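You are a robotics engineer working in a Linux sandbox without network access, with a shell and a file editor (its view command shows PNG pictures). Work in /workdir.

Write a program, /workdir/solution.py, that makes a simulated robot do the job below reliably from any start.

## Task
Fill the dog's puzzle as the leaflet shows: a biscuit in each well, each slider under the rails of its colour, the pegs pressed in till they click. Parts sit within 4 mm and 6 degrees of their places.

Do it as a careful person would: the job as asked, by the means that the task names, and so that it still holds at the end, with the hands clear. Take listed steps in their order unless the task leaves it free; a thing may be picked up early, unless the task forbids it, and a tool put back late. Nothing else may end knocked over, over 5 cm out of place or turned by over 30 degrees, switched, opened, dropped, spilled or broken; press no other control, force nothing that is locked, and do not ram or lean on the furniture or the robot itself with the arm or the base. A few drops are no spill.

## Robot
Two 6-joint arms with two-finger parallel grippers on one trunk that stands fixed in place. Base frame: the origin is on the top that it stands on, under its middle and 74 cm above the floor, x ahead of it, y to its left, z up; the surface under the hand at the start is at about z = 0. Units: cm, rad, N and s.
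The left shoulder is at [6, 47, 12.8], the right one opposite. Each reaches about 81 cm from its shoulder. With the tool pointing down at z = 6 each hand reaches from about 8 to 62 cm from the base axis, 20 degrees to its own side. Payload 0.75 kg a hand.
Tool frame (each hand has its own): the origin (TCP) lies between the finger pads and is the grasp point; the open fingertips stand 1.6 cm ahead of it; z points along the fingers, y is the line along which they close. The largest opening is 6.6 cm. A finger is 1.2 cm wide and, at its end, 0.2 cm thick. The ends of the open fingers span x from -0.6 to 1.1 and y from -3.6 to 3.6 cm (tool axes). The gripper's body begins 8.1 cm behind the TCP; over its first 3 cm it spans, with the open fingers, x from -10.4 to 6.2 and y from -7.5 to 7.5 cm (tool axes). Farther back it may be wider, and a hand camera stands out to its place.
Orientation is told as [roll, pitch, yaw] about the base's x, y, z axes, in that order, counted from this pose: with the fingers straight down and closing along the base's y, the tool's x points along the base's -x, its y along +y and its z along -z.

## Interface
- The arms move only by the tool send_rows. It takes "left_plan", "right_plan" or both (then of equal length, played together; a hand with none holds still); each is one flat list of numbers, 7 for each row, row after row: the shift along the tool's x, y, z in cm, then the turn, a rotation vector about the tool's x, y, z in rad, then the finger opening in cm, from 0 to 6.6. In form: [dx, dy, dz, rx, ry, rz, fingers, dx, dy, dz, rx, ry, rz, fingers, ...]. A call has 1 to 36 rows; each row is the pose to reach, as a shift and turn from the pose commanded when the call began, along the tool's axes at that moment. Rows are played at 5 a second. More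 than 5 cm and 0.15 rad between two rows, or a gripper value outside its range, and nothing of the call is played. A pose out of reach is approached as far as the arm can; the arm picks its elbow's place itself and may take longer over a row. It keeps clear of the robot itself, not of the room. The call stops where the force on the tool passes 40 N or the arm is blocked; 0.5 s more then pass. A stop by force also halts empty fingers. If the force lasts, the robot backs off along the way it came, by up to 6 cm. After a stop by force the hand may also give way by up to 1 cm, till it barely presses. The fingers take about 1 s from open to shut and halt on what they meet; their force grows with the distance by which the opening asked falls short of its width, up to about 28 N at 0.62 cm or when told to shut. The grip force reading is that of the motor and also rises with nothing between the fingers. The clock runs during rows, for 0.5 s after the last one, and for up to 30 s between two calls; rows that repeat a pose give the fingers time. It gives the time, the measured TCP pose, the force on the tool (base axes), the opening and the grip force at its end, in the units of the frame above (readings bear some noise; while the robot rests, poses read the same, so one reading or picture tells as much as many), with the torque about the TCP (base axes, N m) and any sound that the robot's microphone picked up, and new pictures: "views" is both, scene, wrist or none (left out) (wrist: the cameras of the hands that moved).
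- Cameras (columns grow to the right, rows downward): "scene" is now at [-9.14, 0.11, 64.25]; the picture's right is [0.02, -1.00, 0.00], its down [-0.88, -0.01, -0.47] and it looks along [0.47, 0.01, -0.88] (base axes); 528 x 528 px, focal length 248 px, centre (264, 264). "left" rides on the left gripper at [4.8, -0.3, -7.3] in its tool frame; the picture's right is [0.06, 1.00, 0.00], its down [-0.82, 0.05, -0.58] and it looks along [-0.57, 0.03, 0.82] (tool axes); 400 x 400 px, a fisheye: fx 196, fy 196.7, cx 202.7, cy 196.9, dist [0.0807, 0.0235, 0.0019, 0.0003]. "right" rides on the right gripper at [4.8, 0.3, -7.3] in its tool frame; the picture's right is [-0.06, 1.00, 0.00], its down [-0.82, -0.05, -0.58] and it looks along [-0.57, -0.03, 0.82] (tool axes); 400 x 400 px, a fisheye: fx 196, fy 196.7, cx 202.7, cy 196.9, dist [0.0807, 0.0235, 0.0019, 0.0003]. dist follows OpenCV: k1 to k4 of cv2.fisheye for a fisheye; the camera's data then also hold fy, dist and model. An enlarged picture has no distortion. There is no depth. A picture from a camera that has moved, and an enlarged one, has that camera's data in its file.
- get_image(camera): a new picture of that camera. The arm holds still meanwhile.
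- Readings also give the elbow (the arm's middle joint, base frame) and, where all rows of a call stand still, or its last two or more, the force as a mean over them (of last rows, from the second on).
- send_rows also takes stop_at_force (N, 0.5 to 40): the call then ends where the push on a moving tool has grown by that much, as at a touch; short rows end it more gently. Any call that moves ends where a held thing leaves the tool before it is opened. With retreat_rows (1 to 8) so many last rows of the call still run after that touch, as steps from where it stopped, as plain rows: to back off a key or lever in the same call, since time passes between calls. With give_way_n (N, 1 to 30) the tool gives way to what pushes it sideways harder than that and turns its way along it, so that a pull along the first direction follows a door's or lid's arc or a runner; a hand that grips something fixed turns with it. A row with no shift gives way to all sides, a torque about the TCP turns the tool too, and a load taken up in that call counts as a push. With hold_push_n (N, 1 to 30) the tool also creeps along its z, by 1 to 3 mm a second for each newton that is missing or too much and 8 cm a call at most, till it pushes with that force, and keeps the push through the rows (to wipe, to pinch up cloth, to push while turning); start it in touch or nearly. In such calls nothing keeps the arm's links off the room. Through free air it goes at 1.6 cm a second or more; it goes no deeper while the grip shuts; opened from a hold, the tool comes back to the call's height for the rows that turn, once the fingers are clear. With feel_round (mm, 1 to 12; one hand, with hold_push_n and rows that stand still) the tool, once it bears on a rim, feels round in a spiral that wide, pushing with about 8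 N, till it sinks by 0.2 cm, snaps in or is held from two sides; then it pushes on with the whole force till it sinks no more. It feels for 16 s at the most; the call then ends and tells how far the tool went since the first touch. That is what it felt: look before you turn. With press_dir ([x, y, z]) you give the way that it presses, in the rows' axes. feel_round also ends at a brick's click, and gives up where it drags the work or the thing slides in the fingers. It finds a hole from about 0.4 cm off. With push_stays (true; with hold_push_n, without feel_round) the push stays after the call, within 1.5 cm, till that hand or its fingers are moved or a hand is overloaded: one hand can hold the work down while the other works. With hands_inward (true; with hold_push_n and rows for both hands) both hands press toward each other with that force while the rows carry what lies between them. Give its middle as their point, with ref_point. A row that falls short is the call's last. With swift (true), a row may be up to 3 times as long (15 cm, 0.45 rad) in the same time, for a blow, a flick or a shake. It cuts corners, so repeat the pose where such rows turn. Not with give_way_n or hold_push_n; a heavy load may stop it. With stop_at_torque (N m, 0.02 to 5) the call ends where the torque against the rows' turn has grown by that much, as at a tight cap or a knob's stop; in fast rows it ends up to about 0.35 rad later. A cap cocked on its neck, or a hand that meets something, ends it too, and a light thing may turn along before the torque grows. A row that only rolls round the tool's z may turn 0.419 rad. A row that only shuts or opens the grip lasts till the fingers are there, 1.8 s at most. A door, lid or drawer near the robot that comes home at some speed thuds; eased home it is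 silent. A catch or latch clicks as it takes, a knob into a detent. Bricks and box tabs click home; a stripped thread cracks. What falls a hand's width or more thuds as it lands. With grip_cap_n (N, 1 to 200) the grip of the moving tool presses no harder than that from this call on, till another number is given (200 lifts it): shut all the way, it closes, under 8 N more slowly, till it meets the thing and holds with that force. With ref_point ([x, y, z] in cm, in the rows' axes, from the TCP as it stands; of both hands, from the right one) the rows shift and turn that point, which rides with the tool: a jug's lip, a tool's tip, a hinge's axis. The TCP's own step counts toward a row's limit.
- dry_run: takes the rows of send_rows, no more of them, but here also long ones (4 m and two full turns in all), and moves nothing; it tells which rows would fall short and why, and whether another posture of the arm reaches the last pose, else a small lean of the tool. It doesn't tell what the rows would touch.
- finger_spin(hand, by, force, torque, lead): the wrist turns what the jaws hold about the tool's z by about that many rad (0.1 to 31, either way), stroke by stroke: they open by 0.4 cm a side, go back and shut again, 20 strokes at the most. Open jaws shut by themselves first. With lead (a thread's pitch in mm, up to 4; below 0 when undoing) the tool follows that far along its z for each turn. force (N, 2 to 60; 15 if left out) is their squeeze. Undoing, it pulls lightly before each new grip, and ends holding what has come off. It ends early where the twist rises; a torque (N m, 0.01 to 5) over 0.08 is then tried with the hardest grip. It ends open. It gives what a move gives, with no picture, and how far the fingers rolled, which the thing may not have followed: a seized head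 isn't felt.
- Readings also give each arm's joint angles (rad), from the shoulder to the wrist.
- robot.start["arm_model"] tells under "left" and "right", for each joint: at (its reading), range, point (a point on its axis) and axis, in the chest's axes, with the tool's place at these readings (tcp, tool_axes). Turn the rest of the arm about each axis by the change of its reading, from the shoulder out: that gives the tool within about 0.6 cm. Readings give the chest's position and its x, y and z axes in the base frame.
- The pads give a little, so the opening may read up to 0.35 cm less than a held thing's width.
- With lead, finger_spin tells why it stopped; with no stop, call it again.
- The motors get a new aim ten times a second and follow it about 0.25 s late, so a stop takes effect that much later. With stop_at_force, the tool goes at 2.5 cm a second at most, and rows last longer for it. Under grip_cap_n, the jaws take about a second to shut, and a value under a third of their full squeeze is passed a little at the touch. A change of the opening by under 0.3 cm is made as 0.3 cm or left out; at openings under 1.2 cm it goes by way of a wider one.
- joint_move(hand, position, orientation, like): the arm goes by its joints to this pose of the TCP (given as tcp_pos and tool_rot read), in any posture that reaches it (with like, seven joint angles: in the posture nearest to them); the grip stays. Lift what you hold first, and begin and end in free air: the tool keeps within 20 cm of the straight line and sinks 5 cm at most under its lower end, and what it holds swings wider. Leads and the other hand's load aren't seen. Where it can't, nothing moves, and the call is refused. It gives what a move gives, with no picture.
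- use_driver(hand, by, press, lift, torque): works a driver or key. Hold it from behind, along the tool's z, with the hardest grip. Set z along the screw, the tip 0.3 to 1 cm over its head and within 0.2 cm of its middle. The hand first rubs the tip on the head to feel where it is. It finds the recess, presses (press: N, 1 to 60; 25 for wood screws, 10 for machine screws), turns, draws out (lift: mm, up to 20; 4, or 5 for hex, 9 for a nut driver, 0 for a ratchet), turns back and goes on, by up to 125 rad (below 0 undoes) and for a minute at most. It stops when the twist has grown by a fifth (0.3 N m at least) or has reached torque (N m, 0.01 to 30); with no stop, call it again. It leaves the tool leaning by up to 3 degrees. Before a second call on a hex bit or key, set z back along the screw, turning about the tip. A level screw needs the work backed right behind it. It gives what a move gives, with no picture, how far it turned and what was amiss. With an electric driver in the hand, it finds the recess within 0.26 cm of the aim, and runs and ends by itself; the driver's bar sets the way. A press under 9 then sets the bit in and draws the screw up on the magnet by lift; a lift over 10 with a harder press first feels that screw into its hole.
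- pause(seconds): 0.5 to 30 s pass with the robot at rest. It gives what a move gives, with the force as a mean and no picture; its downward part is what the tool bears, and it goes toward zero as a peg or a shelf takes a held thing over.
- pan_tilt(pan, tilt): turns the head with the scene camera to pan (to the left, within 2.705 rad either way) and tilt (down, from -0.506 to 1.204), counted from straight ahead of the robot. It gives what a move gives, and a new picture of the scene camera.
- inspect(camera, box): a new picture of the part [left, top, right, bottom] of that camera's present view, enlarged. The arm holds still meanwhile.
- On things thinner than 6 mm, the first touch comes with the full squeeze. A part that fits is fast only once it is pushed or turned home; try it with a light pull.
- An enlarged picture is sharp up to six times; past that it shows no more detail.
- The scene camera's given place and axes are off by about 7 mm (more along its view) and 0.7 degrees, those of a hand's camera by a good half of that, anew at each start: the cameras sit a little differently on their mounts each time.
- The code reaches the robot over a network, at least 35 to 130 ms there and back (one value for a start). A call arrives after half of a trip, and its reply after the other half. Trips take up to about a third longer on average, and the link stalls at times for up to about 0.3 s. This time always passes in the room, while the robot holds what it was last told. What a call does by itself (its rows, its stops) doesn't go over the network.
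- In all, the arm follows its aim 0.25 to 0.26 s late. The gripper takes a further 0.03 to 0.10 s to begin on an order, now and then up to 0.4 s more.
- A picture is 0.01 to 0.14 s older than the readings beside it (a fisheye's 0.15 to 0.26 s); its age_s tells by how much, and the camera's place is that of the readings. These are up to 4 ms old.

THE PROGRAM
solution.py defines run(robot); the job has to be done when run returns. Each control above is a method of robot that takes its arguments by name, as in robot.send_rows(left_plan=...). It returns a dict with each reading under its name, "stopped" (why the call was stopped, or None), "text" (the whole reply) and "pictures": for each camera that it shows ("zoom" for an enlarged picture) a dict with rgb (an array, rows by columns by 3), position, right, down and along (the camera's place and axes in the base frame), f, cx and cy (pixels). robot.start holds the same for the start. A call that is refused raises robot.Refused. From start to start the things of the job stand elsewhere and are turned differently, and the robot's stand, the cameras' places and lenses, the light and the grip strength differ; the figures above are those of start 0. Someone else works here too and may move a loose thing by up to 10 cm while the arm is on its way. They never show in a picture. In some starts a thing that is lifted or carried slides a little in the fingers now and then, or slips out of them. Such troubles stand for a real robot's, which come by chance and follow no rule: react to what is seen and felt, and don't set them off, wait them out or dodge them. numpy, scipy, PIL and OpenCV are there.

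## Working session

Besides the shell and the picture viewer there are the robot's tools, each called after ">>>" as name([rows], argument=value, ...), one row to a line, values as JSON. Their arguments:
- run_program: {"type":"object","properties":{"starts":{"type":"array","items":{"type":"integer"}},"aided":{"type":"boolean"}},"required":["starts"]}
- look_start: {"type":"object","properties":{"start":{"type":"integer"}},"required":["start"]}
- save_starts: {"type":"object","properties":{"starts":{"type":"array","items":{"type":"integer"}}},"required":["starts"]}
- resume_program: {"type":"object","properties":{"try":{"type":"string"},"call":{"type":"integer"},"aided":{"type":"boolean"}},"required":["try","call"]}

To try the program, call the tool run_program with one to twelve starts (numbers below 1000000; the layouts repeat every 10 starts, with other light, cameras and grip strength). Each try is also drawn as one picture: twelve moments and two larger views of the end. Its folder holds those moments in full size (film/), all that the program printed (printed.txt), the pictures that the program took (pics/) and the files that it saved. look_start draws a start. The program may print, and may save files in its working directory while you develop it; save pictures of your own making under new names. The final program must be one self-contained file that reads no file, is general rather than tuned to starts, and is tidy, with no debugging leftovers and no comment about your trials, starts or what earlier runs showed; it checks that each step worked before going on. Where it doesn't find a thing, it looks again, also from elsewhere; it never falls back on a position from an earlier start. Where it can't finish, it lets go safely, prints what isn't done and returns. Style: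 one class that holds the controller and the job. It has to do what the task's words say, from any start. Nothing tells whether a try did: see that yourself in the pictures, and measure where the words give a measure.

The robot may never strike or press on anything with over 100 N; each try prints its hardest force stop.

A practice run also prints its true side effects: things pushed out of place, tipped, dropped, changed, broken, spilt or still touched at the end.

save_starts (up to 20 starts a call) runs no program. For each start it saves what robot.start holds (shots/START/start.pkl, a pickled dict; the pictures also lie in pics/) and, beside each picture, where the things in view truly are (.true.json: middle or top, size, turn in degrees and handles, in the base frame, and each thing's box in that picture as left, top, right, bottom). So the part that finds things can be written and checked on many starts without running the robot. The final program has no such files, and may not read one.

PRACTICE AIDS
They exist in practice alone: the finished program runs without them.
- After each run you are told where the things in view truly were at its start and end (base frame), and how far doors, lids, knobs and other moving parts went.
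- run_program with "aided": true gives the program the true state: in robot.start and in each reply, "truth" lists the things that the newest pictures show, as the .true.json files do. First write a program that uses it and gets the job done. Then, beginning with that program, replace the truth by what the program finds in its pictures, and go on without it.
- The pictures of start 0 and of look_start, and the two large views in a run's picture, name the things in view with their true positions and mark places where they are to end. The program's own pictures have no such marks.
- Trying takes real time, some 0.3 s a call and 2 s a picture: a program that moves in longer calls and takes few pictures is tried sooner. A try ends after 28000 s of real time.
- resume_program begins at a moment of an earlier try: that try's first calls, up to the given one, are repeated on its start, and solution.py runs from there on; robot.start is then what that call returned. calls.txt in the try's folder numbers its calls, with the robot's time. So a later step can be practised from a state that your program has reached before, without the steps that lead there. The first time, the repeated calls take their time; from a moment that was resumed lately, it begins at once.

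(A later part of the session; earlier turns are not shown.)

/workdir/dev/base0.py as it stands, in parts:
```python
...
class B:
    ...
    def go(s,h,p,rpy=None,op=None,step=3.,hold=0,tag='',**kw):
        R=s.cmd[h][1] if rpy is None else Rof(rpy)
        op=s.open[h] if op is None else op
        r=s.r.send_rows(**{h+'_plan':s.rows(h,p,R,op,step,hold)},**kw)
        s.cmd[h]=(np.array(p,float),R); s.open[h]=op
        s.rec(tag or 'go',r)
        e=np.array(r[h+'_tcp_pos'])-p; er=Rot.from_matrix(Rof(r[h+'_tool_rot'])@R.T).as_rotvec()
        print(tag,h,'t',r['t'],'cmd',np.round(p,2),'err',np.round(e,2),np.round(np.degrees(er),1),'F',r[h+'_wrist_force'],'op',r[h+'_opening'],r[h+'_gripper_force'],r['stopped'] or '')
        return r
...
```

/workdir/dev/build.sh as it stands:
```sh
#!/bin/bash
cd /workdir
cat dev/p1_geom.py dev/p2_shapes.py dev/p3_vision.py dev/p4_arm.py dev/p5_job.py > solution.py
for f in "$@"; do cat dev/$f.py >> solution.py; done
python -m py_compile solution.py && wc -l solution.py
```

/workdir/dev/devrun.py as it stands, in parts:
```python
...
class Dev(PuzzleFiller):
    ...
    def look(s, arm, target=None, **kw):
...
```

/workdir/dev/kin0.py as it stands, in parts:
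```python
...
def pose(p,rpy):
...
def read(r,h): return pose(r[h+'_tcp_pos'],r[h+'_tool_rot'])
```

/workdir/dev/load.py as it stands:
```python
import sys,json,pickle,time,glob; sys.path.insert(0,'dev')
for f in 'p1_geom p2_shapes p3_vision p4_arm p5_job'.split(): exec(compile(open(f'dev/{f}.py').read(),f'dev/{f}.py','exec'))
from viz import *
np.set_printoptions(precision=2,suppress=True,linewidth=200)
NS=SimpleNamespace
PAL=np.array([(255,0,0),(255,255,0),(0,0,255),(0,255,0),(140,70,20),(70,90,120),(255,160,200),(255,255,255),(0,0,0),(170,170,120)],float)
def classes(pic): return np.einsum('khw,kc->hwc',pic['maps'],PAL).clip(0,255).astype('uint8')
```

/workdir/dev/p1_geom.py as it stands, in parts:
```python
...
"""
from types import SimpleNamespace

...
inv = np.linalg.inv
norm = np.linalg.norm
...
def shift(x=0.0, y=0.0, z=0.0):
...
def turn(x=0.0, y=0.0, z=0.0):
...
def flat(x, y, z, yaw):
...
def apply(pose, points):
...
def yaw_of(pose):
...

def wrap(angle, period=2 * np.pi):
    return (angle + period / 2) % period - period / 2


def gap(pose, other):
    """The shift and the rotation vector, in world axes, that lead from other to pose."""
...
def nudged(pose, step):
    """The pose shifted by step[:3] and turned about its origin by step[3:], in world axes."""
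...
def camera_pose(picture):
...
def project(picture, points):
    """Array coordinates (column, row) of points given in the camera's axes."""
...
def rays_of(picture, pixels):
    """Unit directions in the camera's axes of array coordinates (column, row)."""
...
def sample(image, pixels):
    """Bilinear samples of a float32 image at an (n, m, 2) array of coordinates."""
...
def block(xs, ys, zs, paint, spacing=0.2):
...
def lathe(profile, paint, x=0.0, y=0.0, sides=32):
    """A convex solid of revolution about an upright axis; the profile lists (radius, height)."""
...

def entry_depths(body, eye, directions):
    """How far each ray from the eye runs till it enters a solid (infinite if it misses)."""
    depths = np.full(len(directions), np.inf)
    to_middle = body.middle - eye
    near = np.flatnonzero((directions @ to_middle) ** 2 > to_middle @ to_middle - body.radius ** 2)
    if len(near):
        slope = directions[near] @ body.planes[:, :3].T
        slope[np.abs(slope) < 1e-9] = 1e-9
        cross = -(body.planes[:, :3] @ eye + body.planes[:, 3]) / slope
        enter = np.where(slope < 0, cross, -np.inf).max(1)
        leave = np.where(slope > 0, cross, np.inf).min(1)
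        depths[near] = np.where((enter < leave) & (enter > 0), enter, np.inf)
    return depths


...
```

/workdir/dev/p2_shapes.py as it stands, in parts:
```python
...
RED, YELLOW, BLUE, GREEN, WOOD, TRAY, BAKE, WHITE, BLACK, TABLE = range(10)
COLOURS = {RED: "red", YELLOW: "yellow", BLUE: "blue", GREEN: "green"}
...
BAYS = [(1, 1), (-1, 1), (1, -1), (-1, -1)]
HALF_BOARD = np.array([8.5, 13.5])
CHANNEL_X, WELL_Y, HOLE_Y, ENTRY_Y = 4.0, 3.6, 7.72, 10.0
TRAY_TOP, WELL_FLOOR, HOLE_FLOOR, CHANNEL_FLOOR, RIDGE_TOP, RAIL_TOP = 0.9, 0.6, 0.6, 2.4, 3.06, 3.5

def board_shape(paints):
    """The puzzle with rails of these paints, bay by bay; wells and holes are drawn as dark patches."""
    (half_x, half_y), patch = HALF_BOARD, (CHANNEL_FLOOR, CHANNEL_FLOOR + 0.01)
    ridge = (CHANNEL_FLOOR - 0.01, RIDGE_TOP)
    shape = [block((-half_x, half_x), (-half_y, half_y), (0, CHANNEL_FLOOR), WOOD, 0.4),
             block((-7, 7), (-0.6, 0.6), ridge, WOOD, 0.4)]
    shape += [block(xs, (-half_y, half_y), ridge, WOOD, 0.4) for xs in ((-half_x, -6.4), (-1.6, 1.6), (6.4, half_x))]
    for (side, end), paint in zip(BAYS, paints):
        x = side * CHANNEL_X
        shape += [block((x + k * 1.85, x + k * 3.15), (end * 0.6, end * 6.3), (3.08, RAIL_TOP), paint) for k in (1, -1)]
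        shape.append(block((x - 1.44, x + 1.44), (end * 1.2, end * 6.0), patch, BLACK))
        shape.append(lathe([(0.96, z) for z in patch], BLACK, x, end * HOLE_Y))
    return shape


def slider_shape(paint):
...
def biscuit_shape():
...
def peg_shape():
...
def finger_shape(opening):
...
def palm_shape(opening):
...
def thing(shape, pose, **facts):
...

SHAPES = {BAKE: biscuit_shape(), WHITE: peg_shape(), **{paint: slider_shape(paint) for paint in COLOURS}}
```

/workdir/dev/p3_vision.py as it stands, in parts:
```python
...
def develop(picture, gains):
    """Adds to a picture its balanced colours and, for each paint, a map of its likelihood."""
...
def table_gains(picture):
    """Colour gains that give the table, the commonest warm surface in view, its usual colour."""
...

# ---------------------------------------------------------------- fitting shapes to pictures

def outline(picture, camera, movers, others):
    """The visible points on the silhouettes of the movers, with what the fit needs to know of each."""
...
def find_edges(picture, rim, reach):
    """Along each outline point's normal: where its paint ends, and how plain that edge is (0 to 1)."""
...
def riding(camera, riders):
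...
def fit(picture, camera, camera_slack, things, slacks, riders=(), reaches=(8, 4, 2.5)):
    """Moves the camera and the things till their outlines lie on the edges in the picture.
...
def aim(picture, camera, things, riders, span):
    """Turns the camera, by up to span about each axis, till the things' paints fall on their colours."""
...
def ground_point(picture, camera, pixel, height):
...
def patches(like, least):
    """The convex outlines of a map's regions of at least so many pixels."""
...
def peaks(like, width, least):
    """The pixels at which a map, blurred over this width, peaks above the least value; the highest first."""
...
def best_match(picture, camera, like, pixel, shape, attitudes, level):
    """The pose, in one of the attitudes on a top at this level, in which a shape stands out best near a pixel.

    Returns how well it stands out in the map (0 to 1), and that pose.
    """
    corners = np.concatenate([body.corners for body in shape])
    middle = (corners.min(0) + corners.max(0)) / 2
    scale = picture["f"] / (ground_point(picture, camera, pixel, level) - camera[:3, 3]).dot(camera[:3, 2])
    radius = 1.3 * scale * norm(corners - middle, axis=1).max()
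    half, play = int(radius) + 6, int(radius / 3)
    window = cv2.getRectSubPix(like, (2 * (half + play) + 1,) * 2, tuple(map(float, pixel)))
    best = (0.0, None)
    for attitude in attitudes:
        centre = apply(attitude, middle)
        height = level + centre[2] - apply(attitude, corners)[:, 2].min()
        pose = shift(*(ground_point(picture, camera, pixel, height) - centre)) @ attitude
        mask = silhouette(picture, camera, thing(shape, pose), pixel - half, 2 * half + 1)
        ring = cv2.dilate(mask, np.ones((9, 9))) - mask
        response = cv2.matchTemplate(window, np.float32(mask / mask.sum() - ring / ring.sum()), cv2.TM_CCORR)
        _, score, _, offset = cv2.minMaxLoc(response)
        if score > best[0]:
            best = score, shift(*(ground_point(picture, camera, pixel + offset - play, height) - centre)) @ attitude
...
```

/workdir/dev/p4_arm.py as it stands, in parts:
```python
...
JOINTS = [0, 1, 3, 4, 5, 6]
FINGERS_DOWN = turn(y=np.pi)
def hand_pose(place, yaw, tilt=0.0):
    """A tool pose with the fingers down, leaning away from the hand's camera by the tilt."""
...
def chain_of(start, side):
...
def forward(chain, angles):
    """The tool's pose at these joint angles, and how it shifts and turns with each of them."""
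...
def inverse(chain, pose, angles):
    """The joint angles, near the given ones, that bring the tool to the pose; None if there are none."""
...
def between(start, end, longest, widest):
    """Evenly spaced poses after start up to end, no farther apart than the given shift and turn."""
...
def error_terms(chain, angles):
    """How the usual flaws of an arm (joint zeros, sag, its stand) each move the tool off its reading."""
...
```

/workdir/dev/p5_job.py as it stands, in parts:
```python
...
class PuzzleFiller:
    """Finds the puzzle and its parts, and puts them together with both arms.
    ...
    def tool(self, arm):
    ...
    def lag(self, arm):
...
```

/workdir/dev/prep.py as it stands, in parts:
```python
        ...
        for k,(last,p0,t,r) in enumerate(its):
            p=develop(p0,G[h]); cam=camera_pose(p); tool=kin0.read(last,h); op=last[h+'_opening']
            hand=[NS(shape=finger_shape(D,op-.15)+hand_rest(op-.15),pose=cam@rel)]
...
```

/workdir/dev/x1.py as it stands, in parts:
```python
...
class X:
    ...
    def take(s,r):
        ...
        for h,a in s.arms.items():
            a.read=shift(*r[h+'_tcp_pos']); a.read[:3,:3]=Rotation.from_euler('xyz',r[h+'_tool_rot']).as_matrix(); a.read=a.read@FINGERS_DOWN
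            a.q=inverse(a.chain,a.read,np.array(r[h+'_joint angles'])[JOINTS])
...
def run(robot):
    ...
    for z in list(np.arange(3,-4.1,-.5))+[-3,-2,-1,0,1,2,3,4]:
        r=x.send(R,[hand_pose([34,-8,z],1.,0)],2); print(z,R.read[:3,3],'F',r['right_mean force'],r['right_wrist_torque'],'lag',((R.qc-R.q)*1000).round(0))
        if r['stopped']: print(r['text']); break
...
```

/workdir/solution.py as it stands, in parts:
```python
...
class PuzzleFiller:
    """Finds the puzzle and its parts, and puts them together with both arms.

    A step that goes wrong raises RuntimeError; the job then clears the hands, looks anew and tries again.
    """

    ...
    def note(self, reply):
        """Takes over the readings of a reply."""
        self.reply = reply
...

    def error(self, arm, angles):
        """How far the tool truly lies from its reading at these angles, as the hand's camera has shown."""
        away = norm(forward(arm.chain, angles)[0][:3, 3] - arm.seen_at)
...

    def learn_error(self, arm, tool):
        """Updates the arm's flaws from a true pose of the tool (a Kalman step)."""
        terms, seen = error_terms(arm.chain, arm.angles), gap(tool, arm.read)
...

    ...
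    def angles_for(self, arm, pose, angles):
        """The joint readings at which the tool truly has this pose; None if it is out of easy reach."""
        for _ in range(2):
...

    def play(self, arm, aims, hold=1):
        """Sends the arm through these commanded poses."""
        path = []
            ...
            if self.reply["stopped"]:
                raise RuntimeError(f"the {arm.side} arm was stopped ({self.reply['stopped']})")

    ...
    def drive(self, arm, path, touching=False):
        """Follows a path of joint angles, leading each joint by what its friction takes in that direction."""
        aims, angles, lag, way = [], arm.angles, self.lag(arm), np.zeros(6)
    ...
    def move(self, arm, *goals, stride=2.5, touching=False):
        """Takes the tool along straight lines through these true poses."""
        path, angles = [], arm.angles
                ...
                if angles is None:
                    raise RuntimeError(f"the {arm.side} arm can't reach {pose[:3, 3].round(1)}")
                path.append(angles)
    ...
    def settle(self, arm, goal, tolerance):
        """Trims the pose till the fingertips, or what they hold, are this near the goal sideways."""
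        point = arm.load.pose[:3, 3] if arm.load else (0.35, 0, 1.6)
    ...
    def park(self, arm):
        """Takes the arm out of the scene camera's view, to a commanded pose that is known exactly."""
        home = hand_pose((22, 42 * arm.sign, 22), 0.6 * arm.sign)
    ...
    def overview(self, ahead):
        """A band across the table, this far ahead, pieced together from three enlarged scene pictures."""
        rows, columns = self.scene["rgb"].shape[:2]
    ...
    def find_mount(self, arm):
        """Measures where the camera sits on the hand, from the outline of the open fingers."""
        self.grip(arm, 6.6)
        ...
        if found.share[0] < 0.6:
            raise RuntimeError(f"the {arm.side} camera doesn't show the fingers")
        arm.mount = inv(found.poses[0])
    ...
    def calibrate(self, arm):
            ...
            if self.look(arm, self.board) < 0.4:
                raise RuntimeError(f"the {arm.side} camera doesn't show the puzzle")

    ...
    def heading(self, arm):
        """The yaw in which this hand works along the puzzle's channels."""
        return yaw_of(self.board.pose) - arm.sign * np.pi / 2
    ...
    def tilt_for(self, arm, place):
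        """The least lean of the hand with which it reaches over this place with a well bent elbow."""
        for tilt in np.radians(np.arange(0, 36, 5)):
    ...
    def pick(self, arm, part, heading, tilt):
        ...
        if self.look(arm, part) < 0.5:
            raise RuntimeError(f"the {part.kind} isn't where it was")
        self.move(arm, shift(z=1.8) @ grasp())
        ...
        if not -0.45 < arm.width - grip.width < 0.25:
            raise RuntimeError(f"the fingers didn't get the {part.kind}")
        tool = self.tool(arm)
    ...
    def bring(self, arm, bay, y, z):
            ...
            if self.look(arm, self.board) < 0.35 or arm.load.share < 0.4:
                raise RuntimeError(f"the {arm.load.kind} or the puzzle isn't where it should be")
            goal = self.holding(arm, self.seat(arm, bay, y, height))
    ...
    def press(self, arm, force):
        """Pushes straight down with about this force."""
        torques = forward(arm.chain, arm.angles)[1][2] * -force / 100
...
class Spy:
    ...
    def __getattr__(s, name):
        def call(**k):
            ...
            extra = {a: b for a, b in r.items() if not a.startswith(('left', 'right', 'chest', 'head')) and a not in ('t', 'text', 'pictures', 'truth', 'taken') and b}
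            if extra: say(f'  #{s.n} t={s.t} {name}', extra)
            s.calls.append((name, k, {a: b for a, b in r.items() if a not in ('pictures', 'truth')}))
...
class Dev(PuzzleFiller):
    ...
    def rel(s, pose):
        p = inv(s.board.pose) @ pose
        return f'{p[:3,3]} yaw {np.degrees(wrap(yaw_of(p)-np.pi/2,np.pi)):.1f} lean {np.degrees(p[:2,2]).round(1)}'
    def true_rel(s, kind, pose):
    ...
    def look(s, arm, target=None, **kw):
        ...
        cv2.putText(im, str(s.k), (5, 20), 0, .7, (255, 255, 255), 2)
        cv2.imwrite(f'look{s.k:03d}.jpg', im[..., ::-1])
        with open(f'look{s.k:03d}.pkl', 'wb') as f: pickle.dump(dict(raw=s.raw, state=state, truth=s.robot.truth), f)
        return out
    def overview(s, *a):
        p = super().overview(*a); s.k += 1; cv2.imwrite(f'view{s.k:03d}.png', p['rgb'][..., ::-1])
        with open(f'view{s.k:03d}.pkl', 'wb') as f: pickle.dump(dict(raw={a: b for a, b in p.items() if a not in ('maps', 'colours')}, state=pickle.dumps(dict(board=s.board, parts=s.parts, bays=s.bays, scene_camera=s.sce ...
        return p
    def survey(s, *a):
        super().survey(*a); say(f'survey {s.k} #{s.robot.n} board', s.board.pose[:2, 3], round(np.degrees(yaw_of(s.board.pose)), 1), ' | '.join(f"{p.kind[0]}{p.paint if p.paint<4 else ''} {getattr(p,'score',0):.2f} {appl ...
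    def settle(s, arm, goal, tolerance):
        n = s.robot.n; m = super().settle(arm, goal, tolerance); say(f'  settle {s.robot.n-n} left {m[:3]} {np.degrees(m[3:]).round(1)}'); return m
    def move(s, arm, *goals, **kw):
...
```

```bash
cd /workdir; cat > /tmp/a1.py <<'E'
exec(open('dev/load.py').read())
import re
calls=pickle.load(open('runs/010_start0/calls.pkl','rb'))
start=pickle.load(open('shots/0/start.pkl','rb'))
rows=[]
for line in open('runs/010_start0/log.txt'):
    m=re.match(r'  move #(\d+) (\w) (T?) to.*F \[(.*?)\] lag \[(.*)\]',line)
    if not m: continue
    n=int(m[1]); side={'l':'left','r':'right'}[m[2]]; lag=np.array(m[5].split(),float)
    r=calls[n-1][2]; p=calls[n-2][2]
    if side+'_joint angles' not in p or side+'_joint angles' not in r: continue
    a=np.array(r[side+'_joint angles'])[JOINTS]; a0=np.array(p[side+'_joint angles'])[JOINTS]
    ch=chain_of(start,side); J=forward(ch,a)[1]
    rows.append((side[0],m[3],n,J[2,1],J[2,2],(a-a0)[1],(a-a0)[2],lag[1],lag[2]))
for r in sorted(rows,key=lambda r:r[3]):
    if r[7]<-19: print(r[0],r[1],r[2],np.round(r[3:],2))
for k in (8,13,18,23):
    d=pickle.load(open(f'runs/010_start0/look{k:03d}.pkl','rb')); T=d['truth']
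    bd=[t for t in T if 'dog' in t['name']][0]; tb=flat(*bd['centre'][:2],0,np.radians(bd['yaw']+90))
    for t in T:
        if 'bone' in t['name']: print(k,apply(inv(tb),t['centre']),t['foot_top_z'],t['yaw']-bd['yaw'],t.get('size'))
print(bd); print([t for t in T if 'board' in t['name']])
E
python /tmp/a1.py
```

```text
l T 183 [-58.68 -35.47  -0.03   0.06 -48.    11.  ]
l T 184 [-57.62 -35.2   -0.04   0.07 -44.     3.  ]
l T 210 [-57.48 -33.07  -0.04   0.08 -49.     3.  ]
l T 185 [-56.67 -34.92  -0.03   0.06 -45.     5.  ]
r  249 [-56.59 -31.87  -0.    -0.09 -49.   -14.  ]
l T 211 [-56.53 -32.87  -0.04   0.07 -48.     1.  ]
l T 186 [-55.68 -34.61  -0.03   0.05 -45.     6.  ]
l T 212 [-55.55 -32.67  -0.04   0.07 -50.     4.  ]
l T 187 [-54.71 -34.38  -0.03   0.06 -43.     3.  ]
l T 213 [-54.51 -32.36  -0.04   0.06 -48.    -0.  ]
l T 188 [-54.23 -34.27  -0.02   0.03 -46.     7.  ]
l  191 [-54.06 -35.47  -0.06  -0.05 -45.   -12.  ]
r  276 [-53.99 -28.66  -0.    -0.1  -53.    -9.  ]
l T 214 [-53.63 -32.14  -0.03   0.05 -51.     7.  ]
l T 215 [-52.97 -31.94  -0.02   0.03 -51.     6.  ]
r  33 [-52.91 -28.21  -0.    -0.08 -51.    -9.  ]
l  218 [-52.78 -33.03  -0.05  -0.05 -42.   -21.  ]
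r  53 [-50.29 -28.01  -0.03  -0.07 -47.   -11.  ]
l  131 [-47.17 -28.49  -0.02  -0.06 -39.   -19.  ]
r  72 [-46.93 -28.06  -0.06  -0.06 -47.    -7.  ]
l  157 [-45.89 -28.42  -0.03  -0.06 -41.   -18.  ]
r  94 [-43.46 -27.55  -0.07  -0.06 -44.    -7.  ]
r  303 [-43.23 -28.    -0.04  -0.07 -44.    -6.  ]
r  333 [-39.41 -27.3   -0.05  -0.06 -39.   -12.  ]
r T 258 [-36.16 -26.33  -0.03  -0.02 -36.   -10.  ]
l T 140 [-33.96 -24.34  -0.02  -0.02 -34.   -13.  ]
r T 229 [-31.47 -28.73  -0.04  -0.02 -25.   -14.  ]
r T 313 [-31.36 -25.83  -0.03  -0.03 -35.    -7.  ]
r T 21 [-30.27 -22.91  -0.02  -0.02 -29.   -11.  ]
l T 114 [-28.26 -23.    -0.02  -0.02 -27.   -16.  ]
l T 200 [-27.76 -25.92  -0.06  -0.02 -28.   -13.  ]
r T 285 [-26.02 -25.96  -0.04  -0.03 -26.   -12.  ]
r T 42 [-25.78 -23.31  -0.05  -0.02 -24.   -11.  ]
r T 62 [-22.07 -24.16  -0.07  -0.03 -21.    -9.  ]
l T 171 [-20.34 -27.4   -0.07  -0.03 -21.   -14.  ]
r T 81 [-18.14 -24.28  -0.08  -0.03 -24.    -9.  ]
8 [4.1  3.59 1.4 ] [0.7, 2.0] 180.0 [4.2, 2.0, 1.3]
8 [ -3.39 -23.67   1.6 ] [0.9, 2.2] 75.0 [4.2, 2.0, 1.3]
8 [ -4.3  -28.51   1.6 ] [0.9, 2.2] 85.0 [4.2, 2.0, 1.3]
8 [ -5.11 -33.35   1.6 ] [0.9, 2.2] 75.0 [4.2, 2.0, 1.3]
13 [4.1  3.59 1.4 ] [0.7, 2.0] 180.0 [4.2, 2.0, 1.3]
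13 [-3.94  3.63  1.4 ] [0.7, 2.0] 180.0 [4.2, 2.0, 1.3]
13 [ -4.3  -28.51   1.6 ] [0.9, 2.2] 85.0 [4.2, 2.0, 1.3]
13 [ -5.11 -33.35   1.6 ] [0.9, 2.2] 75.0 [4.2, 2.0, 1.3]
18 [4.1  3.59 1.4 ] [0.7, 2.0] 180.0 [4.2, 2.0, 1.3]
18 [-3.94  3.63  1.4 ] [0.7, 2.0] 180.0 [4.2, 2.0, 1.3]
18 [ 4.14 -3.65  1.4 ] [0.7, 2.0] 180.0 [4.2, 2.0, 1.3]
18 [ -5.11 -33.35   1.6 ] [0.9, 2.2] 75.0 [4.2, 2.0, 1.3]
23 [4.1  3.59 1.4 ] [0.7, 2.0] 180.0 [4.2, 2.0, 1.3]
23 [-3.94  3.63  1.4 ] [0.7, 2.0] 180.0 [4.2, 2.0, 1.3]
23 [ 4.14 -3.65  1.4 ] [0.7, 2.0] 180.0 [4.2, 2.0, 1.3]
23 [-3.9  -3.61  1.4 ] [0.7, 2.0] 180.0 [4.2, 2.0, 1.3]
{'name': 'dog puzzle board', 'centre': [20.5, -0.9, 1.7], 'size': [27.0, 17.0, 3.5], 'yaw': -84.0, 'tilt': 0, 'foot_top_z': [0.0, 3.5]}
[{'name': 'dog puzzle board', 'centre': [20.5, -0.9, 1.7], 'size': [27.0, 17.0, 3.5], 'yaw': -84.0, 'tilt': 0, 'foot_top_z': [0.0, 3.5]}, {'name': 'biscuit board', 'centre': [26.2, -27.7, 1.1], 'size': [20.0, 22.0, 2.1], 'yaw': -94.0, 'tilt': 0, 'foot_top_z': [0.0, 2.1]}, {'name': 'slider board', 'centre': [24.5, 26.7, 0.5], 'size': [20.0, 19.0, 0.9], 'yaw': -90.0, 'tilt': 0, 'foot_top_z': [0.0, 0.9]}]
```

View /workdir/runs/010_start0/view024.png

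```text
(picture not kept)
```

```bash
cd /workdir; cat > /tmp/a2.py <<'E'
exec(open('dev/load.py').read())
for s in range(10):
    T=json.load(open(glob.glob(f'shots/{s}/pics/*scene.true.json')[0]))
    T=T if isinstance(T,list) else T.get('things',T)
    print(s,' | '.join(f"{t['name'][:9]} {t['centre'][:2]} {t['yaw']:.0f}" + (f" {t['size']}" if s==0 else '') for t in T if 'board' in t['name'] or 'leaf' in t['name']))
start=pickle.load(open('shots/0/start.pkl','rb'))
ch=chain_of(start,'right'); print(ch.limits, ch.points, ch.tool[:3,3])
for x,y in ((4,-18),(8,-20),(4,-26),(10,-24)):
  a=ch.angles
  for t in np.radians(np.arange(0,67,6)):
    a=inverse(ch,hand_pose((x,y,10),0,t),a)
  a=inverse(ch,hand_pose((x,y,4.6),0,t),a); print(x,y,a)
E
python /tmp/a2.py; python dev/mont.py /tmp/m.png 5 380 shots/{0,1,2,3,4,5,6,7,8,9}/pics/000_scene.png
```

```text
0 dog puzzl [20.5, -0.9] -84 [27.0, 17.0, 3.5] | slider bo [24.5, 26.7] -90 [20.0, 19.0, 0.9] | leaflet [49.4, -38.9] -89 [42.0, 19.3, 26.5] | biscuit b [26.2, -27.7] -94 [20.0, 22.0, 2.1]
1 dog puzzl [20.7, 0.8] -85 | biscuit b [25.9, -26.9] -90 | leaflet [51.1, -39.6] -93 | slider bo [24.5, 26.7] -90
2 dog puzzl [25.5, 0.5] -96 | biscuit b [26.0, -27.9] -97 | slider bo [24.5, 26.7] -90 | leaflet [52.8, -39.2] -88
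3 dog puzzl [15.8, -1.0] -88 | leaflet [45.2, -37.5] -90 | biscuit b [22.4, -27.4] -90 | slider bo [19.5, 26.7] -90
4 dog puzzl [25.3, -0.1] -95 | slider bo [24.5, 26.7] -90 | biscuit b [27.2, -28.1] -96 | leaflet [52.9, -39.1] -97
5 dog puzzl [20.0, 0.3] -88 | leaflet [55.4, -39.1] -87 | biscuit b [27.2, -28.1] -95 | slider bo [23.5, 27.3] -97
6 dog puzzl [20.2, -0.2] -81 | leaflet [55.8, -39.5] -88 | slider bo [24.5, 26.7] -90 | biscuit b [26.7, -28.2] -98
7 dog puzzl [25.2, 1.7] -90 | biscuit b [26.8, -26.7] -95 | leaflet [51.4, -39.6] -93 | slider bo [24.5, 26.7] -90
8 dog puzzl [21.5, 0.3] -96 | leaflet [51.8, -37.9] -84 | biscuit b [25.6, -27.5] -87 | slider bo [23.9, 27.3] -94
9 dog puzzl [22.7, -5.4] -94 | leaflet [53.4, -42.6] -93 | slider bo [24.5, 21.7] -90 | biscuit b [26.7, -32.2] -90
[[-3.05  3.05]
 [-1.82  1.22]
 [ 0.03  3.11]
 [-3.05  3.05]
 [-1.83  2.2 ]
 [-3.05  3.05]] [[  6.01 -47.01   7.99]
 [  6.01 -47.01  12.79]
 [  6.66 -46.54  43.37]
 [ 21.49 -35.73  51.32]
 [ 28.9  -30.32  55.29]
 [ 28.83 -30.38  44.82]] [ 28.77 -30.44  35.32]
4 -18 [ 2.18  0.44  2.09 -0.85  1.54  2.65]
8 -20 [ 2.11  0.37  2.24 -0.91  1.46  2.69]
4 -26 [ 2.34  0.33  2.33 -0.72  1.5   2.8 ]
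10 -24 [ 2.13  0.29  2.41 -0.91  1.41  2.76]
```

View /tmp/m.png

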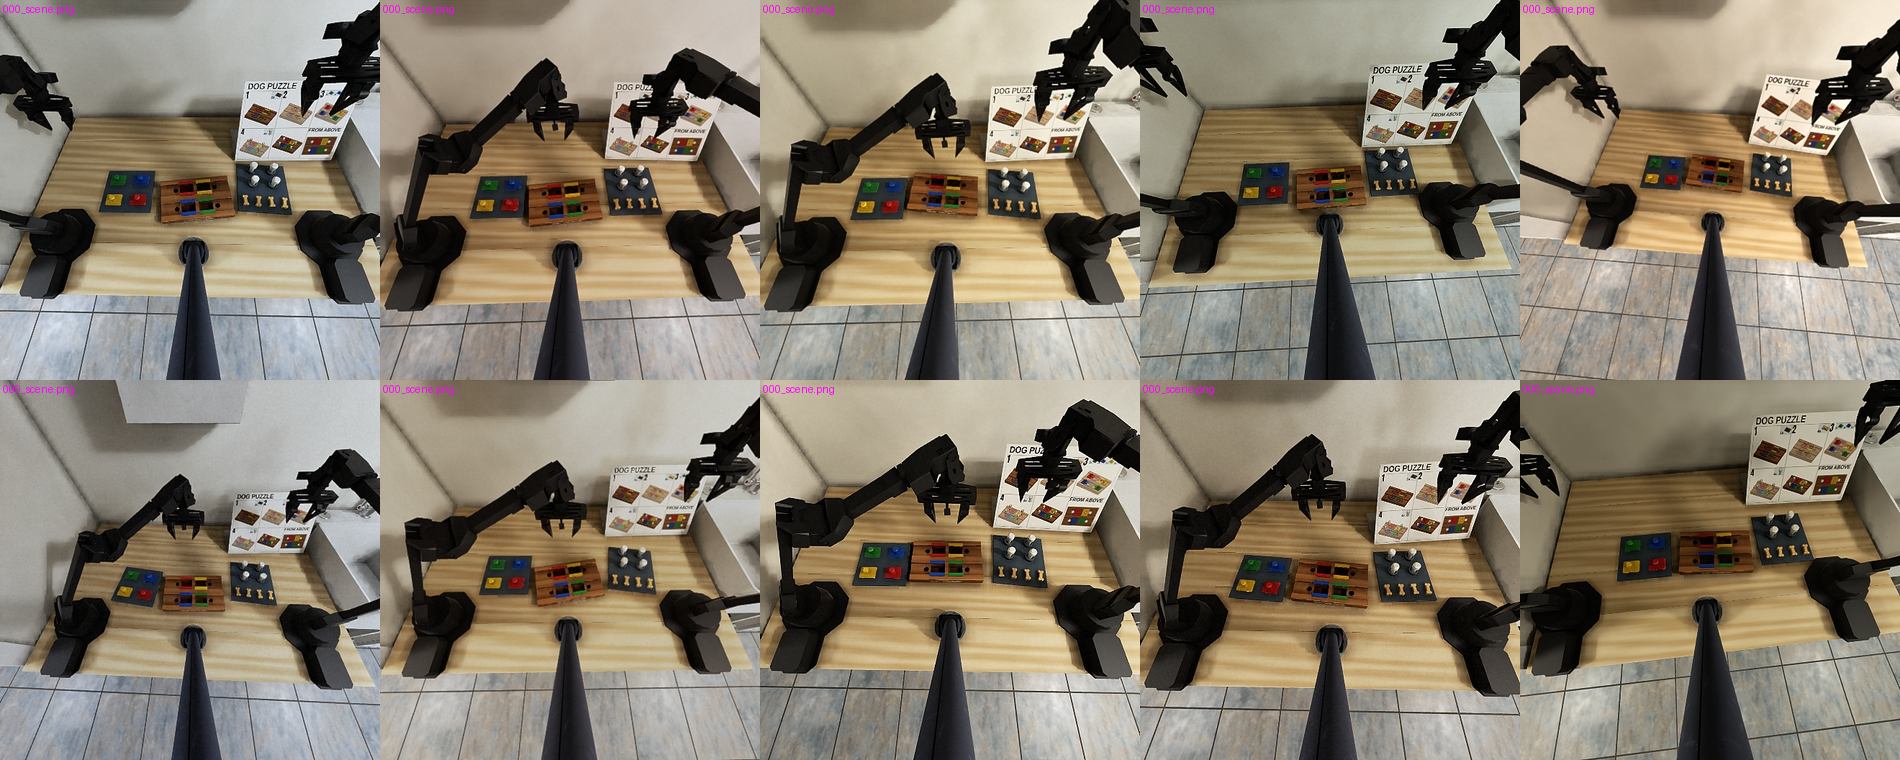

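```bash
cd /workdir; cp -r dev dev_v1; python - <<'E'
import re
p=open('dev/p1_geom.py').read()
p=p.replace('''def entry_depths(''','''def middle_of(shape):
    corners = np.concatenate([body.corners for body in shape])
    return (corners.min(0) + corners.max(0)) / 2


def foot_of(shape, pose):
    """The height of a shape's lowest point in this pose."""
    return min(apply(pose, body.corners)[:, 2].min() for body in shape)


def room_between(one, other):
    """About how far two things are apart; below zero if they overlap."""
    least = np.inf
    for a, b in ((one, other), (other, one)):
        points = apply(inv(b.pose) @ a.pose, np.concatenate([body.marks[:, :3] for body in a.shape]))
        least = min(least, *((points @ body.planes[:, :3].T + body.planes[:, 3]).max(1).min() for body in b.shape))
    return least


def entry_depths(''')
p=p.replace('''def wrap(angle''','''def azimuth(vector):
    return np.arctan2(vector[1], vector[0])


def wrap(angle''')
open('dev/p1_geom.py','w').write(p)

p=open('dev/p2_shapes.py').read()
p=p.replace("= 0.9, 0.6, 0.6, 2.4,","= 0.9, 0.7, 0.7, 2.4,")
p=p.replace('''    ridge = (CHANNEL_FLOOR - 0.01, RIDGE_TOP)
    shape = [block((-half_x, half_x), (-half_y, half_y), (0, CHANNEL_FLOOR), WOOD, 0.4),
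             block((-7, 7), (-0.6, 0.6), ridge, WOOD, 0.4)]
''','''    base, ridge = (0, CHANNEL_FLOOR), (CHANNEL_FLOOR - 0.01, RIDGE_TOP)
    shape = [block((-7, 7), (-0.6, 0.6), ridge, WOOD, 0.4)]
    shape += [block((-half_x, half_x), ys, base, WOOD, 0.4) for ys in ((-half_y, -6), (-1.2, 1.2), (6, half_y))]
    shape += [block(xs, (-6, 6), base, WOOD, 0.4) for xs in ((-half_x, -5.44), (-2.56, 2.56), (5.44, half_x))]
''')
p=p.replace('''SHAPES = {BAKE: biscuit_shape(), WHITE: peg_shape(), **{paint: slider_shape(paint) for paint in COLOURS}}
''','''def yaws(attitude, span, count):
    return [turn(z=span * k / count) @ attitude for k in range(count)]


SHAPES = {BAKE: biscuit_shape(), WHITE: peg_shape(), **{paint: slider_shape(paint) for paint in COLOURS}}
HAND_BODY = block((-10.4, 6.2), (-7.5, 7.5), (-11.1, -8.1), BLACK, 1)
KINDS = {BAKE: "biscuit", **dict.fromkeys(COLOURS, "slider"), WHITE: "peg"}
PLACES = {"biscuit": (WELL_Y, WELL_FLOOR), "slider": (WELL_Y, CHANNEL_FLOOR), "peg": (HOLE_Y, HOLE_FLOOR)}
ATTITUDES = {  # the ways in which a part can rest, upright first
    "biscuit": [yaws(np.eye(4), np.pi, 18), yaws(turn(x=np.pi / 2), np.pi, 18)],
    "slider": [yaws(np.eye(4), np.pi, 18), yaws(turn(x=2.09), 2 * np.pi, 24), yaws(turn(y=2.3), 2 * np.pi, 24)],
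    "peg": [[np.eye(4)], yaws(turn(y=1.44), 2 * np.pi, 24)],
}
''')
open('dev/p2_shapes.py','w').write(p)

p=open('dev/p3_vision.py').read()
p=p.replace('''    corners = np.concatenate([body.corners for body in shape])
    middle = (corners.min(0) + corners.max(0)) / 2
''','''    middle = middle_of(shape)
''')
p=p.replace("norm(corners - middle, axis=1).max()","max(norm(body.corners - middle, axis=1).max() for body in shape)")
p=p.replace("apply(attitude, corners)[:, 2].min()","foot_of(shape, attitude)")
p=p.replace("best = (0.0, None)","best = (-1.0, None)")
open('dev/p3_vision.py','w').write(p)
E
cat > /tmp/a3.py <<'E'
exec(open('dev/load.py').read())
for k in (3,6,11,16,29,31,36,43,57,63,69):
    d=pickle.load(open(f'runs/010_start0/look{k:03d}.pkl','rb')); st=pickle.loads(d['state']); arm=st['arm']
    res=[]
    for new in (0,1):
        st=pickle.loads(d['state']); s=PuzzleFiller.__new__(PuzzleFiller); s.board=st['board']; s.parts=st['parts']; arm=st['arm']
        if new: s.board.shape=board_shape([b.paint for b in st['bays']])
        s.photo=lambda arm: d['raw']; t=time.time()
        sh=s.look(arm,s.board); res.append((sh,s.tool(arm),s.last_look[1].expected[0],time.time()-t))
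    print(k,[np.round([r[0],r[2],r[3]],2) for r in res],gap(res[0][1],res[1][1])*[1,1,1,57,57,57])
E
python /tmp/a3.py
```

```text
3 [array([  0.81, 447.53,   0.06]), array([  0.75, 495.8 ,   0.07])] [-0.    0.    0.01 -0.01 -0.03 -0.  ]
6 [array([  0.77, 458.85,   0.07]), array([  0.75, 471.82,   0.08])] [-0.   -0.   -0.    0.01  0.01  0.  ]
11 [array([  0.8 , 471.72,   0.07]), array([  0.78, 484.56,   0.08])] [ 0. -0.  0.  0.  0. -0.]
16 [array([  0.8 , 306.69,   0.08]), array([  0.8 , 318.32,   0.09])] [-0.    0.   -0.    0.    0.    0.01]
29 [array([  0.65, 198.96,   0.07]), array([  0.64, 204.42,   0.08])] [-0.01  0.    0.01  0.01 -0.03  0.03]
31 [array([  0.69, 192.17,   0.07]), array([  0.66, 199.2 ,   0.08])] [ 0.    0.   -0.   -0.01  0.02  0.01]
36 [array([  0.69, 195.64,   0.07]), array([  0.68, 201.09,   0.08])] [ 0.   -0.    0.    0.    0.02 -0.  ]
43 [array([  0.71, 262.51,   0.06]), array([  0.71, 262.51,   0.06])] [0. 0. 0. 0. 0. 0.]
57 [array([  0.89, 187.32,   0.06]), array([  0.89, 187.32,   0.07])] [0. 0. 0. 0. 0. 0.]
63 [array([  0.93, 224.2 ,   0.07]), array([  0.93, 224.2 ,   0.07])] [ 0.  0.  0. -0.  0. -0.]
69 [array([  0.89, 206.48,   0.09]), array([  0.89, 206.45,   0.1 ])] [-0. -0.  0.  0.  0. -0.]
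```

```bash
cd /workdir; cat >> dev/p4_arm.py <<'E'


def lag_scale(chain, angles):
    """The joints' friction here against its usual value; the shoulder's grows with the arm's reach."""
    reach = abs(forward(chain, angles)[1][2, 1])
    return np.array([1, (reach + 10) / 45, 1, 1, 1, 1])
E
python - <<'E'
p=open('/workdir/dev/p2_shapes.py').read()
p=p.replace('''def yaws(''','''def centre_of(part):
    return apply(part.pose, middle_of(part.shape))


def is_toppled(part):
    return part.pose[2, 2] < 0.7


def yaws(''')
p=p.replace('''HAND_BODY =''','''SOCKET = [lathe([(1.8, 0), (1.8, 1.2)], TRAY)]
HAND_BODY =''')
open('/workdir/dev/p2_shapes.py','w').write(p)
E
cat > dev/p5_job.py <<'E'


# ---------------------------------------------------------------- the controller and the job

STIFFNESS = np.array([200.0, 340.0, 280.0, 30.0, 105.0, 25.0])  # N m per rad
FRICTION_LAGS = np.array([[-3, -33, -11, -3, -4, -4], [3, -4, 0, 3, 3, 4]]) / 1000  # turning back, turning on
FINGERTIPS = (0.35, 0, 1.6)
CLEAR_HEIGHT = 7.2
ROUNDS = 20
GRIPS = {  # the height on the part, its place between the fingers, its width, the fingers' play, their force
    "biscuit": dict(height=0.62, pad=FINGERTIPS, width=1.16, plays=(1.0, 0.45), force=6),
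    "slider": dict(height=1.9, pad=(0.3, 0, 0.9), width=2.2, plays=(2.0, 1.0), force=200),
    "peg": dict(height=4.3, pad=(0.3, 0, 1.0), width=2.7, plays=(1.9, 1.0), force=200),
}


class PuzzleFiller:
    """Finds the puzzle and its parts, and puts them together with both arms.

    A step that goes wrong raises RuntimeError; the job then frees the hands, looks anew and tries again.
    """

    def __init__(self, robot):
        self.robot = robot
        self.arms = [
            SimpleNamespace(side=side, sign=sign, chain=chain_of(robot.start, side), opening=6.6, squeeze=200, load=None,
                            lags=FRICTION_LAGS.copy(), flaws=np.zeros(16), doubt=np.eye(16), rest=np.zeros(6),
                            seen_at=np.zeros(3), mount=None, gains=None, calibrated=False)
            for side, sign in (("left", 1), ("right", -1))]
        self.scene = robot.start["pictures"]["scene"]
        self.scene_camera = camera_pose(self.scene)
        self.board = self.view = None
        self.bays = [SimpleNamespace(x=side * CHANNEL_X, end=end, paint=None) for side, end in BAYS]
        self.parts, self.trays, self.sockets, self.misses = [], [], [], []
        self.note(robot.start)
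        for arm in self.arms:
            arm.aim = arm.read

    # ------------------------------------------------------------ moving

    def note(self, reply):
        """Takes over the readings of a reply."""
        self.reply = reply
        for arm in self.arms:
            arm.read = shift(*reply[arm.side + "_tcp_pos"])
            arm.read[:3, :3] = Rotation.from_euler("xyz", reply[arm.side + "_tool_rot"]).as_matrix() @ FINGERS_DOWN[:3, :3]
            arm.joints = reply[arm.side + "_joint angles"]
            angles = np.array(arm.joints)[JOINTS]
            exact = inverse(arm.chain, arm.read, angles)
            arm.angles = angles if exact is None else exact
            arm.width = reply[arm.side + "_opening"]

    def error(self, arm, angles):
        """How far the tool truly lies from its reading at these angles, as the hand's camera has shown."""
        away = norm(forward(arm.chain, angles)[0][:3, 3] - arm.seen_at)
        return error_terms(arm.chain, angles) @ arm.flaws + arm.rest * np.exp(-(away / 15) ** 2)

    def learn_error(self, arm, tool):
        """Updates the arm's flaws from a true pose of the tool (a Kalman step)."""
        terms, seen = error_terms(arm.chain, arm.angles), gap(tool, arm.read)
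        noise = np.diag([0.12] * 3 + [0.008] * 3) ** 2
        gain = arm.doubt @ terms.T @ inv(terms @ arm.doubt @ terms.T + noise)
        arm.flaws = arm.flaws + gain @ (seen - terms @ arm.flaws)
        arm.doubt = arm.doubt - gain @ terms @ arm.doubt + 0.0004 * np.eye(len(arm.flaws))
        arm.rest, arm.seen_at = seen - terms @ arm.flaws, arm.read[:3, 3]

    def tool(self, arm):
        return nudged(arm.read, self.error(arm, arm.angles))

    def angles_for(self, arm, pose, angles):
        """The joint readings at which the tool truly has this pose; None if it is out of easy reach."""
        for _ in range(2):
            angles = inverse(arm.chain, nudged(pose, -self.error(arm, angles)), angles)
            if angles is None:
                return None
        inside = (angles > arm.chain.limits[:, 0] + 0.05) & (angles < arm.chain.limits[:, 1] - 0.05)
        return angles if inside.all() and angles[2] > 0.35 else None

    def play(self, arm, aims, hold=1):
        """Sends the arm through these commanded poses."""
        path = []
        for start, end in zip([arm.aim, *aims], aims):
            path += between(start, end, 4.0, 0.14)
        path += [path[-1]] * hold
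        for first in range(0, len(path), 36):
            poses = path[first:first + 36]
            plan = np.ravel([[*gap(inv(arm.aim) @ pose, np.eye(4)), arm.opening] for pose in poses]).tolist()
            self.note(self.robot.send_rows(**{arm.side + "_plan": plan}, grip_cap_n=arm.squeeze))
            arm.aim = arm.read if self.reply["stopped"] else poses[-1]
            if arm.load and arm.width < 0.5 * min(arm.load.width, 2):
                part, arm.load = arm.load, None
                self.parts.remove(part)
                raise RuntimeError(f"the {part.kind} slipped out of the fingers")
            if self.reply["stopped"]:
                raise RuntimeError(f"the {arm.side} arm was stopped ({self.reply['stopped']})")

    def lag(self, arm):
        aimed = inverse(arm.chain, arm.aim, arm.angles)
        return np.zeros(6) if aimed is None else (aimed - arm.angles) / lag_scale(arm.chain, arm.angles)

    def drive(self, arm, path, touching=False):
        """Follows a path of joint angles, leading each joint by what its friction takes in that direction."""
        aims, angles, lag, way = [], arm.angles, np.clip(self.lag(arm), *arm.lags), np.zeros(6)
        for ahead in path:
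            way = np.where(np.abs(ahead - angles) > 0.0007, np.sign(ahead - angles), way)
            lag = np.where(way == 0, lag, np.where(way > 0, arm.lags[1], arm.lags[0]))
            aims.append(forward(arm.chain, ahead + lag * lag_scale(arm.chain, ahead))[0])
            angles = ahead
        self.play(arm, aims)
        if not touching:
            lag = self.lag(arm)
            for row, moved in enumerate((way < 0, way > 0)):
                arm.lags[row, moved] += 0.6 * np.clip(lag - arm.lags[row], -0.02, 0.02)[moved]
            arm.lags = np.sort(np.clip(arm.lags, FRICTION_LAGS - 0.022, FRICTION_LAGS + 0.022), axis=0)

    def move(self, arm, *goals, stride=2.5, touching=False):
        """Takes the tool along straight lines through these true poses."""
        path, angles = [], arm.angles
        for start, end in zip([self.tool(arm), *goals], goals):
            for pose in between(start, end, stride, 0.12):
                angles = self.angles_for(arm, pose, angles)
                if angles is None:
                    raise RuntimeError(f"the {arm.side} arm can't reach {pose[:3, 3].round(1)}")
                path.append(angles)
        self.drive(arm, path, touching)

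    def settle(self, arm, goal, tolerance):
        """Trims the pose till the fingertips, or what they hold, are this near the goal sideways."""
        point = arm.load.pose[:3, 3] if arm.load else FINGERTIPS
        for attempt in range(7):
            tool = self.tool(arm)
            miss = gap(goal @ shift(*point), tool @ shift(*point))
            if attempt == 6 or (norm(miss[:2]) < tolerance and abs(miss[2]) < 0.2 and norm(miss[3:]) < 0.02):
                return miss
            jacobian = forward(arm.chain, arm.angles)[1]
            jacobian[:3] += np.cross(jacobian[3:].T, tool[:3, :3] @ point).T
            weights = 1 / np.array([0.02, 0.02, 0.08, 0.008, 0.008, 0.005])
            reluctance = np.diag(1 / np.array([0.006, 0.003, 0.006, 0.015, 0.015, 0.03]))
            if norm(miss[:3]) > 0.4:
                reluctance /= 10
            rows, wanted = np.r_[jacobian * weights[:, None], reluctance], np.r_[miss * weights, np.zeros(6)]
            self.drive(arm, [arm.angles + np.linalg.lstsq(rows, wanted, rcond=None)[0]])

    def press(self, arm, force):
        """Pushes straight down with about this force."""
        torques = forward(arm.chain, arm.angles)[1][2] * -force / 100
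        ease = arm.lags.mean(0) * [1, 0, 1, 1, 1, 1]
        self.play(arm, between(arm.aim, forward(arm.chain, arm.angles + ease + torques / STIFFNESS)[0], 0.4, 0.1), hold=2)

    def lowest(self, arm, tool):
        """The height of the lowest point of the hand and its load, with the tool in this pose."""
        heights = [apply(tool, FINGERTIPS)[2], foot_of([HAND_BODY], tool)]
        return min(heights + [foot_of(arm.load.shape, tool @ arm.load.pose)] if arm.load else heights)

    def raised(self, arm, tool, height=CLEAR_HEIGHT):
        return shift(z=max(0.0, height - self.lowest(arm, tool))) @ tool

    def travel(self, arm, *goals):
        """Goes over the top of everything on the table, by way of the first poses, and down to the last."""
        self.move(arm, *(self.raised(arm, pose) for pose in (self.tool(arm), *goals)), goals[-1])

    def grip(self, arm, opening, squeeze=None):
        arm.opening, arm.squeeze = opening, squeeze or arm.squeeze
        self.play(arm, [arm.aim], hold=2)

    def outward(self, arm, place):
        """The direction from the shoulder to a place: the yaw in which the hand is at ease there."""
        return azimuth(place[:2] - arm.chain.points[0, :2])

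    def tilt_for(self, arm, place, yaw):
        """The least lean of the hand with which it reaches over this place with a well bent elbow."""
        for tilt in np.radians(np.arange(0, 36, 5)):
            angles = self.angles_for(arm, hand_pose((*place[:2], 9), yaw, tilt), arm.angles)
            if angles is not None and angles[2] > 0.85:
                break
        return tilt

    def over(self, arm, place, height):
        """An easy pose of the tool at this height over a place."""
        yaw = self.outward(arm, place)
        return hand_pose((*place[:2], height), yaw, self.tilt_for(arm, place, yaw))

    def park(self, arm):
        """Takes the arm out of the scene camera's view, to a commanded pose that is known exactly."""
        home = hand_pose((22, 42 * arm.sign, 22), 0.6 * arm.sign)
        if norm(gap(arm.aim, home)) < 1e-6:
            return
        tool = self.raised(arm, self.tool(arm), CLEAR_HEIGHT + 2)
        self.move(arm, tool, self.over(arm, tool[:3, 3], max(tool[2, 3], 12)), home, stride=3.5, touching=True)
        turns = Rotation.from_matrix((home @ FINGERS_DOWN)[:3, :3]).as_euler("xyz")
        self.note(self.robot.joint_move(hand=arm.side, position=home[:3, 3].tolist(), orientation=turns.tolist(), like=arm.joints))
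        arm.aim = home

    # ------------------------------------------------------------ what is known of the table

    def on_board(self, place):
        return (np.abs(apply(inv(self.board.pose), (*place[:2], 0))[:2]) < HALF_BOARD).all()

    def level_at(self, place):
        """The height of the top at a place: the puzzle, a tray or the table."""
        if self.on_board(place):
            return CHANNEL_FLOOR
        spot = tuple(map(float, place[:2]))
        return TRAY_TOP if any(cv2.pointPolygonTest(tray, spot, False) > 0 for tray in self.trays) else 0.0

    def room_for(self, item, but):
        """How far a thing would be from all that stands on the table, but for one part."""
        others = [other for other in self.parts + self.sockets
                  if other is not but and norm(other.pose[:3, 3] - item.pose[:3, 3]) < 20]
        return min(room_between(item, other) for other in [self.bare_board(), *others])

    def bare_board(self):
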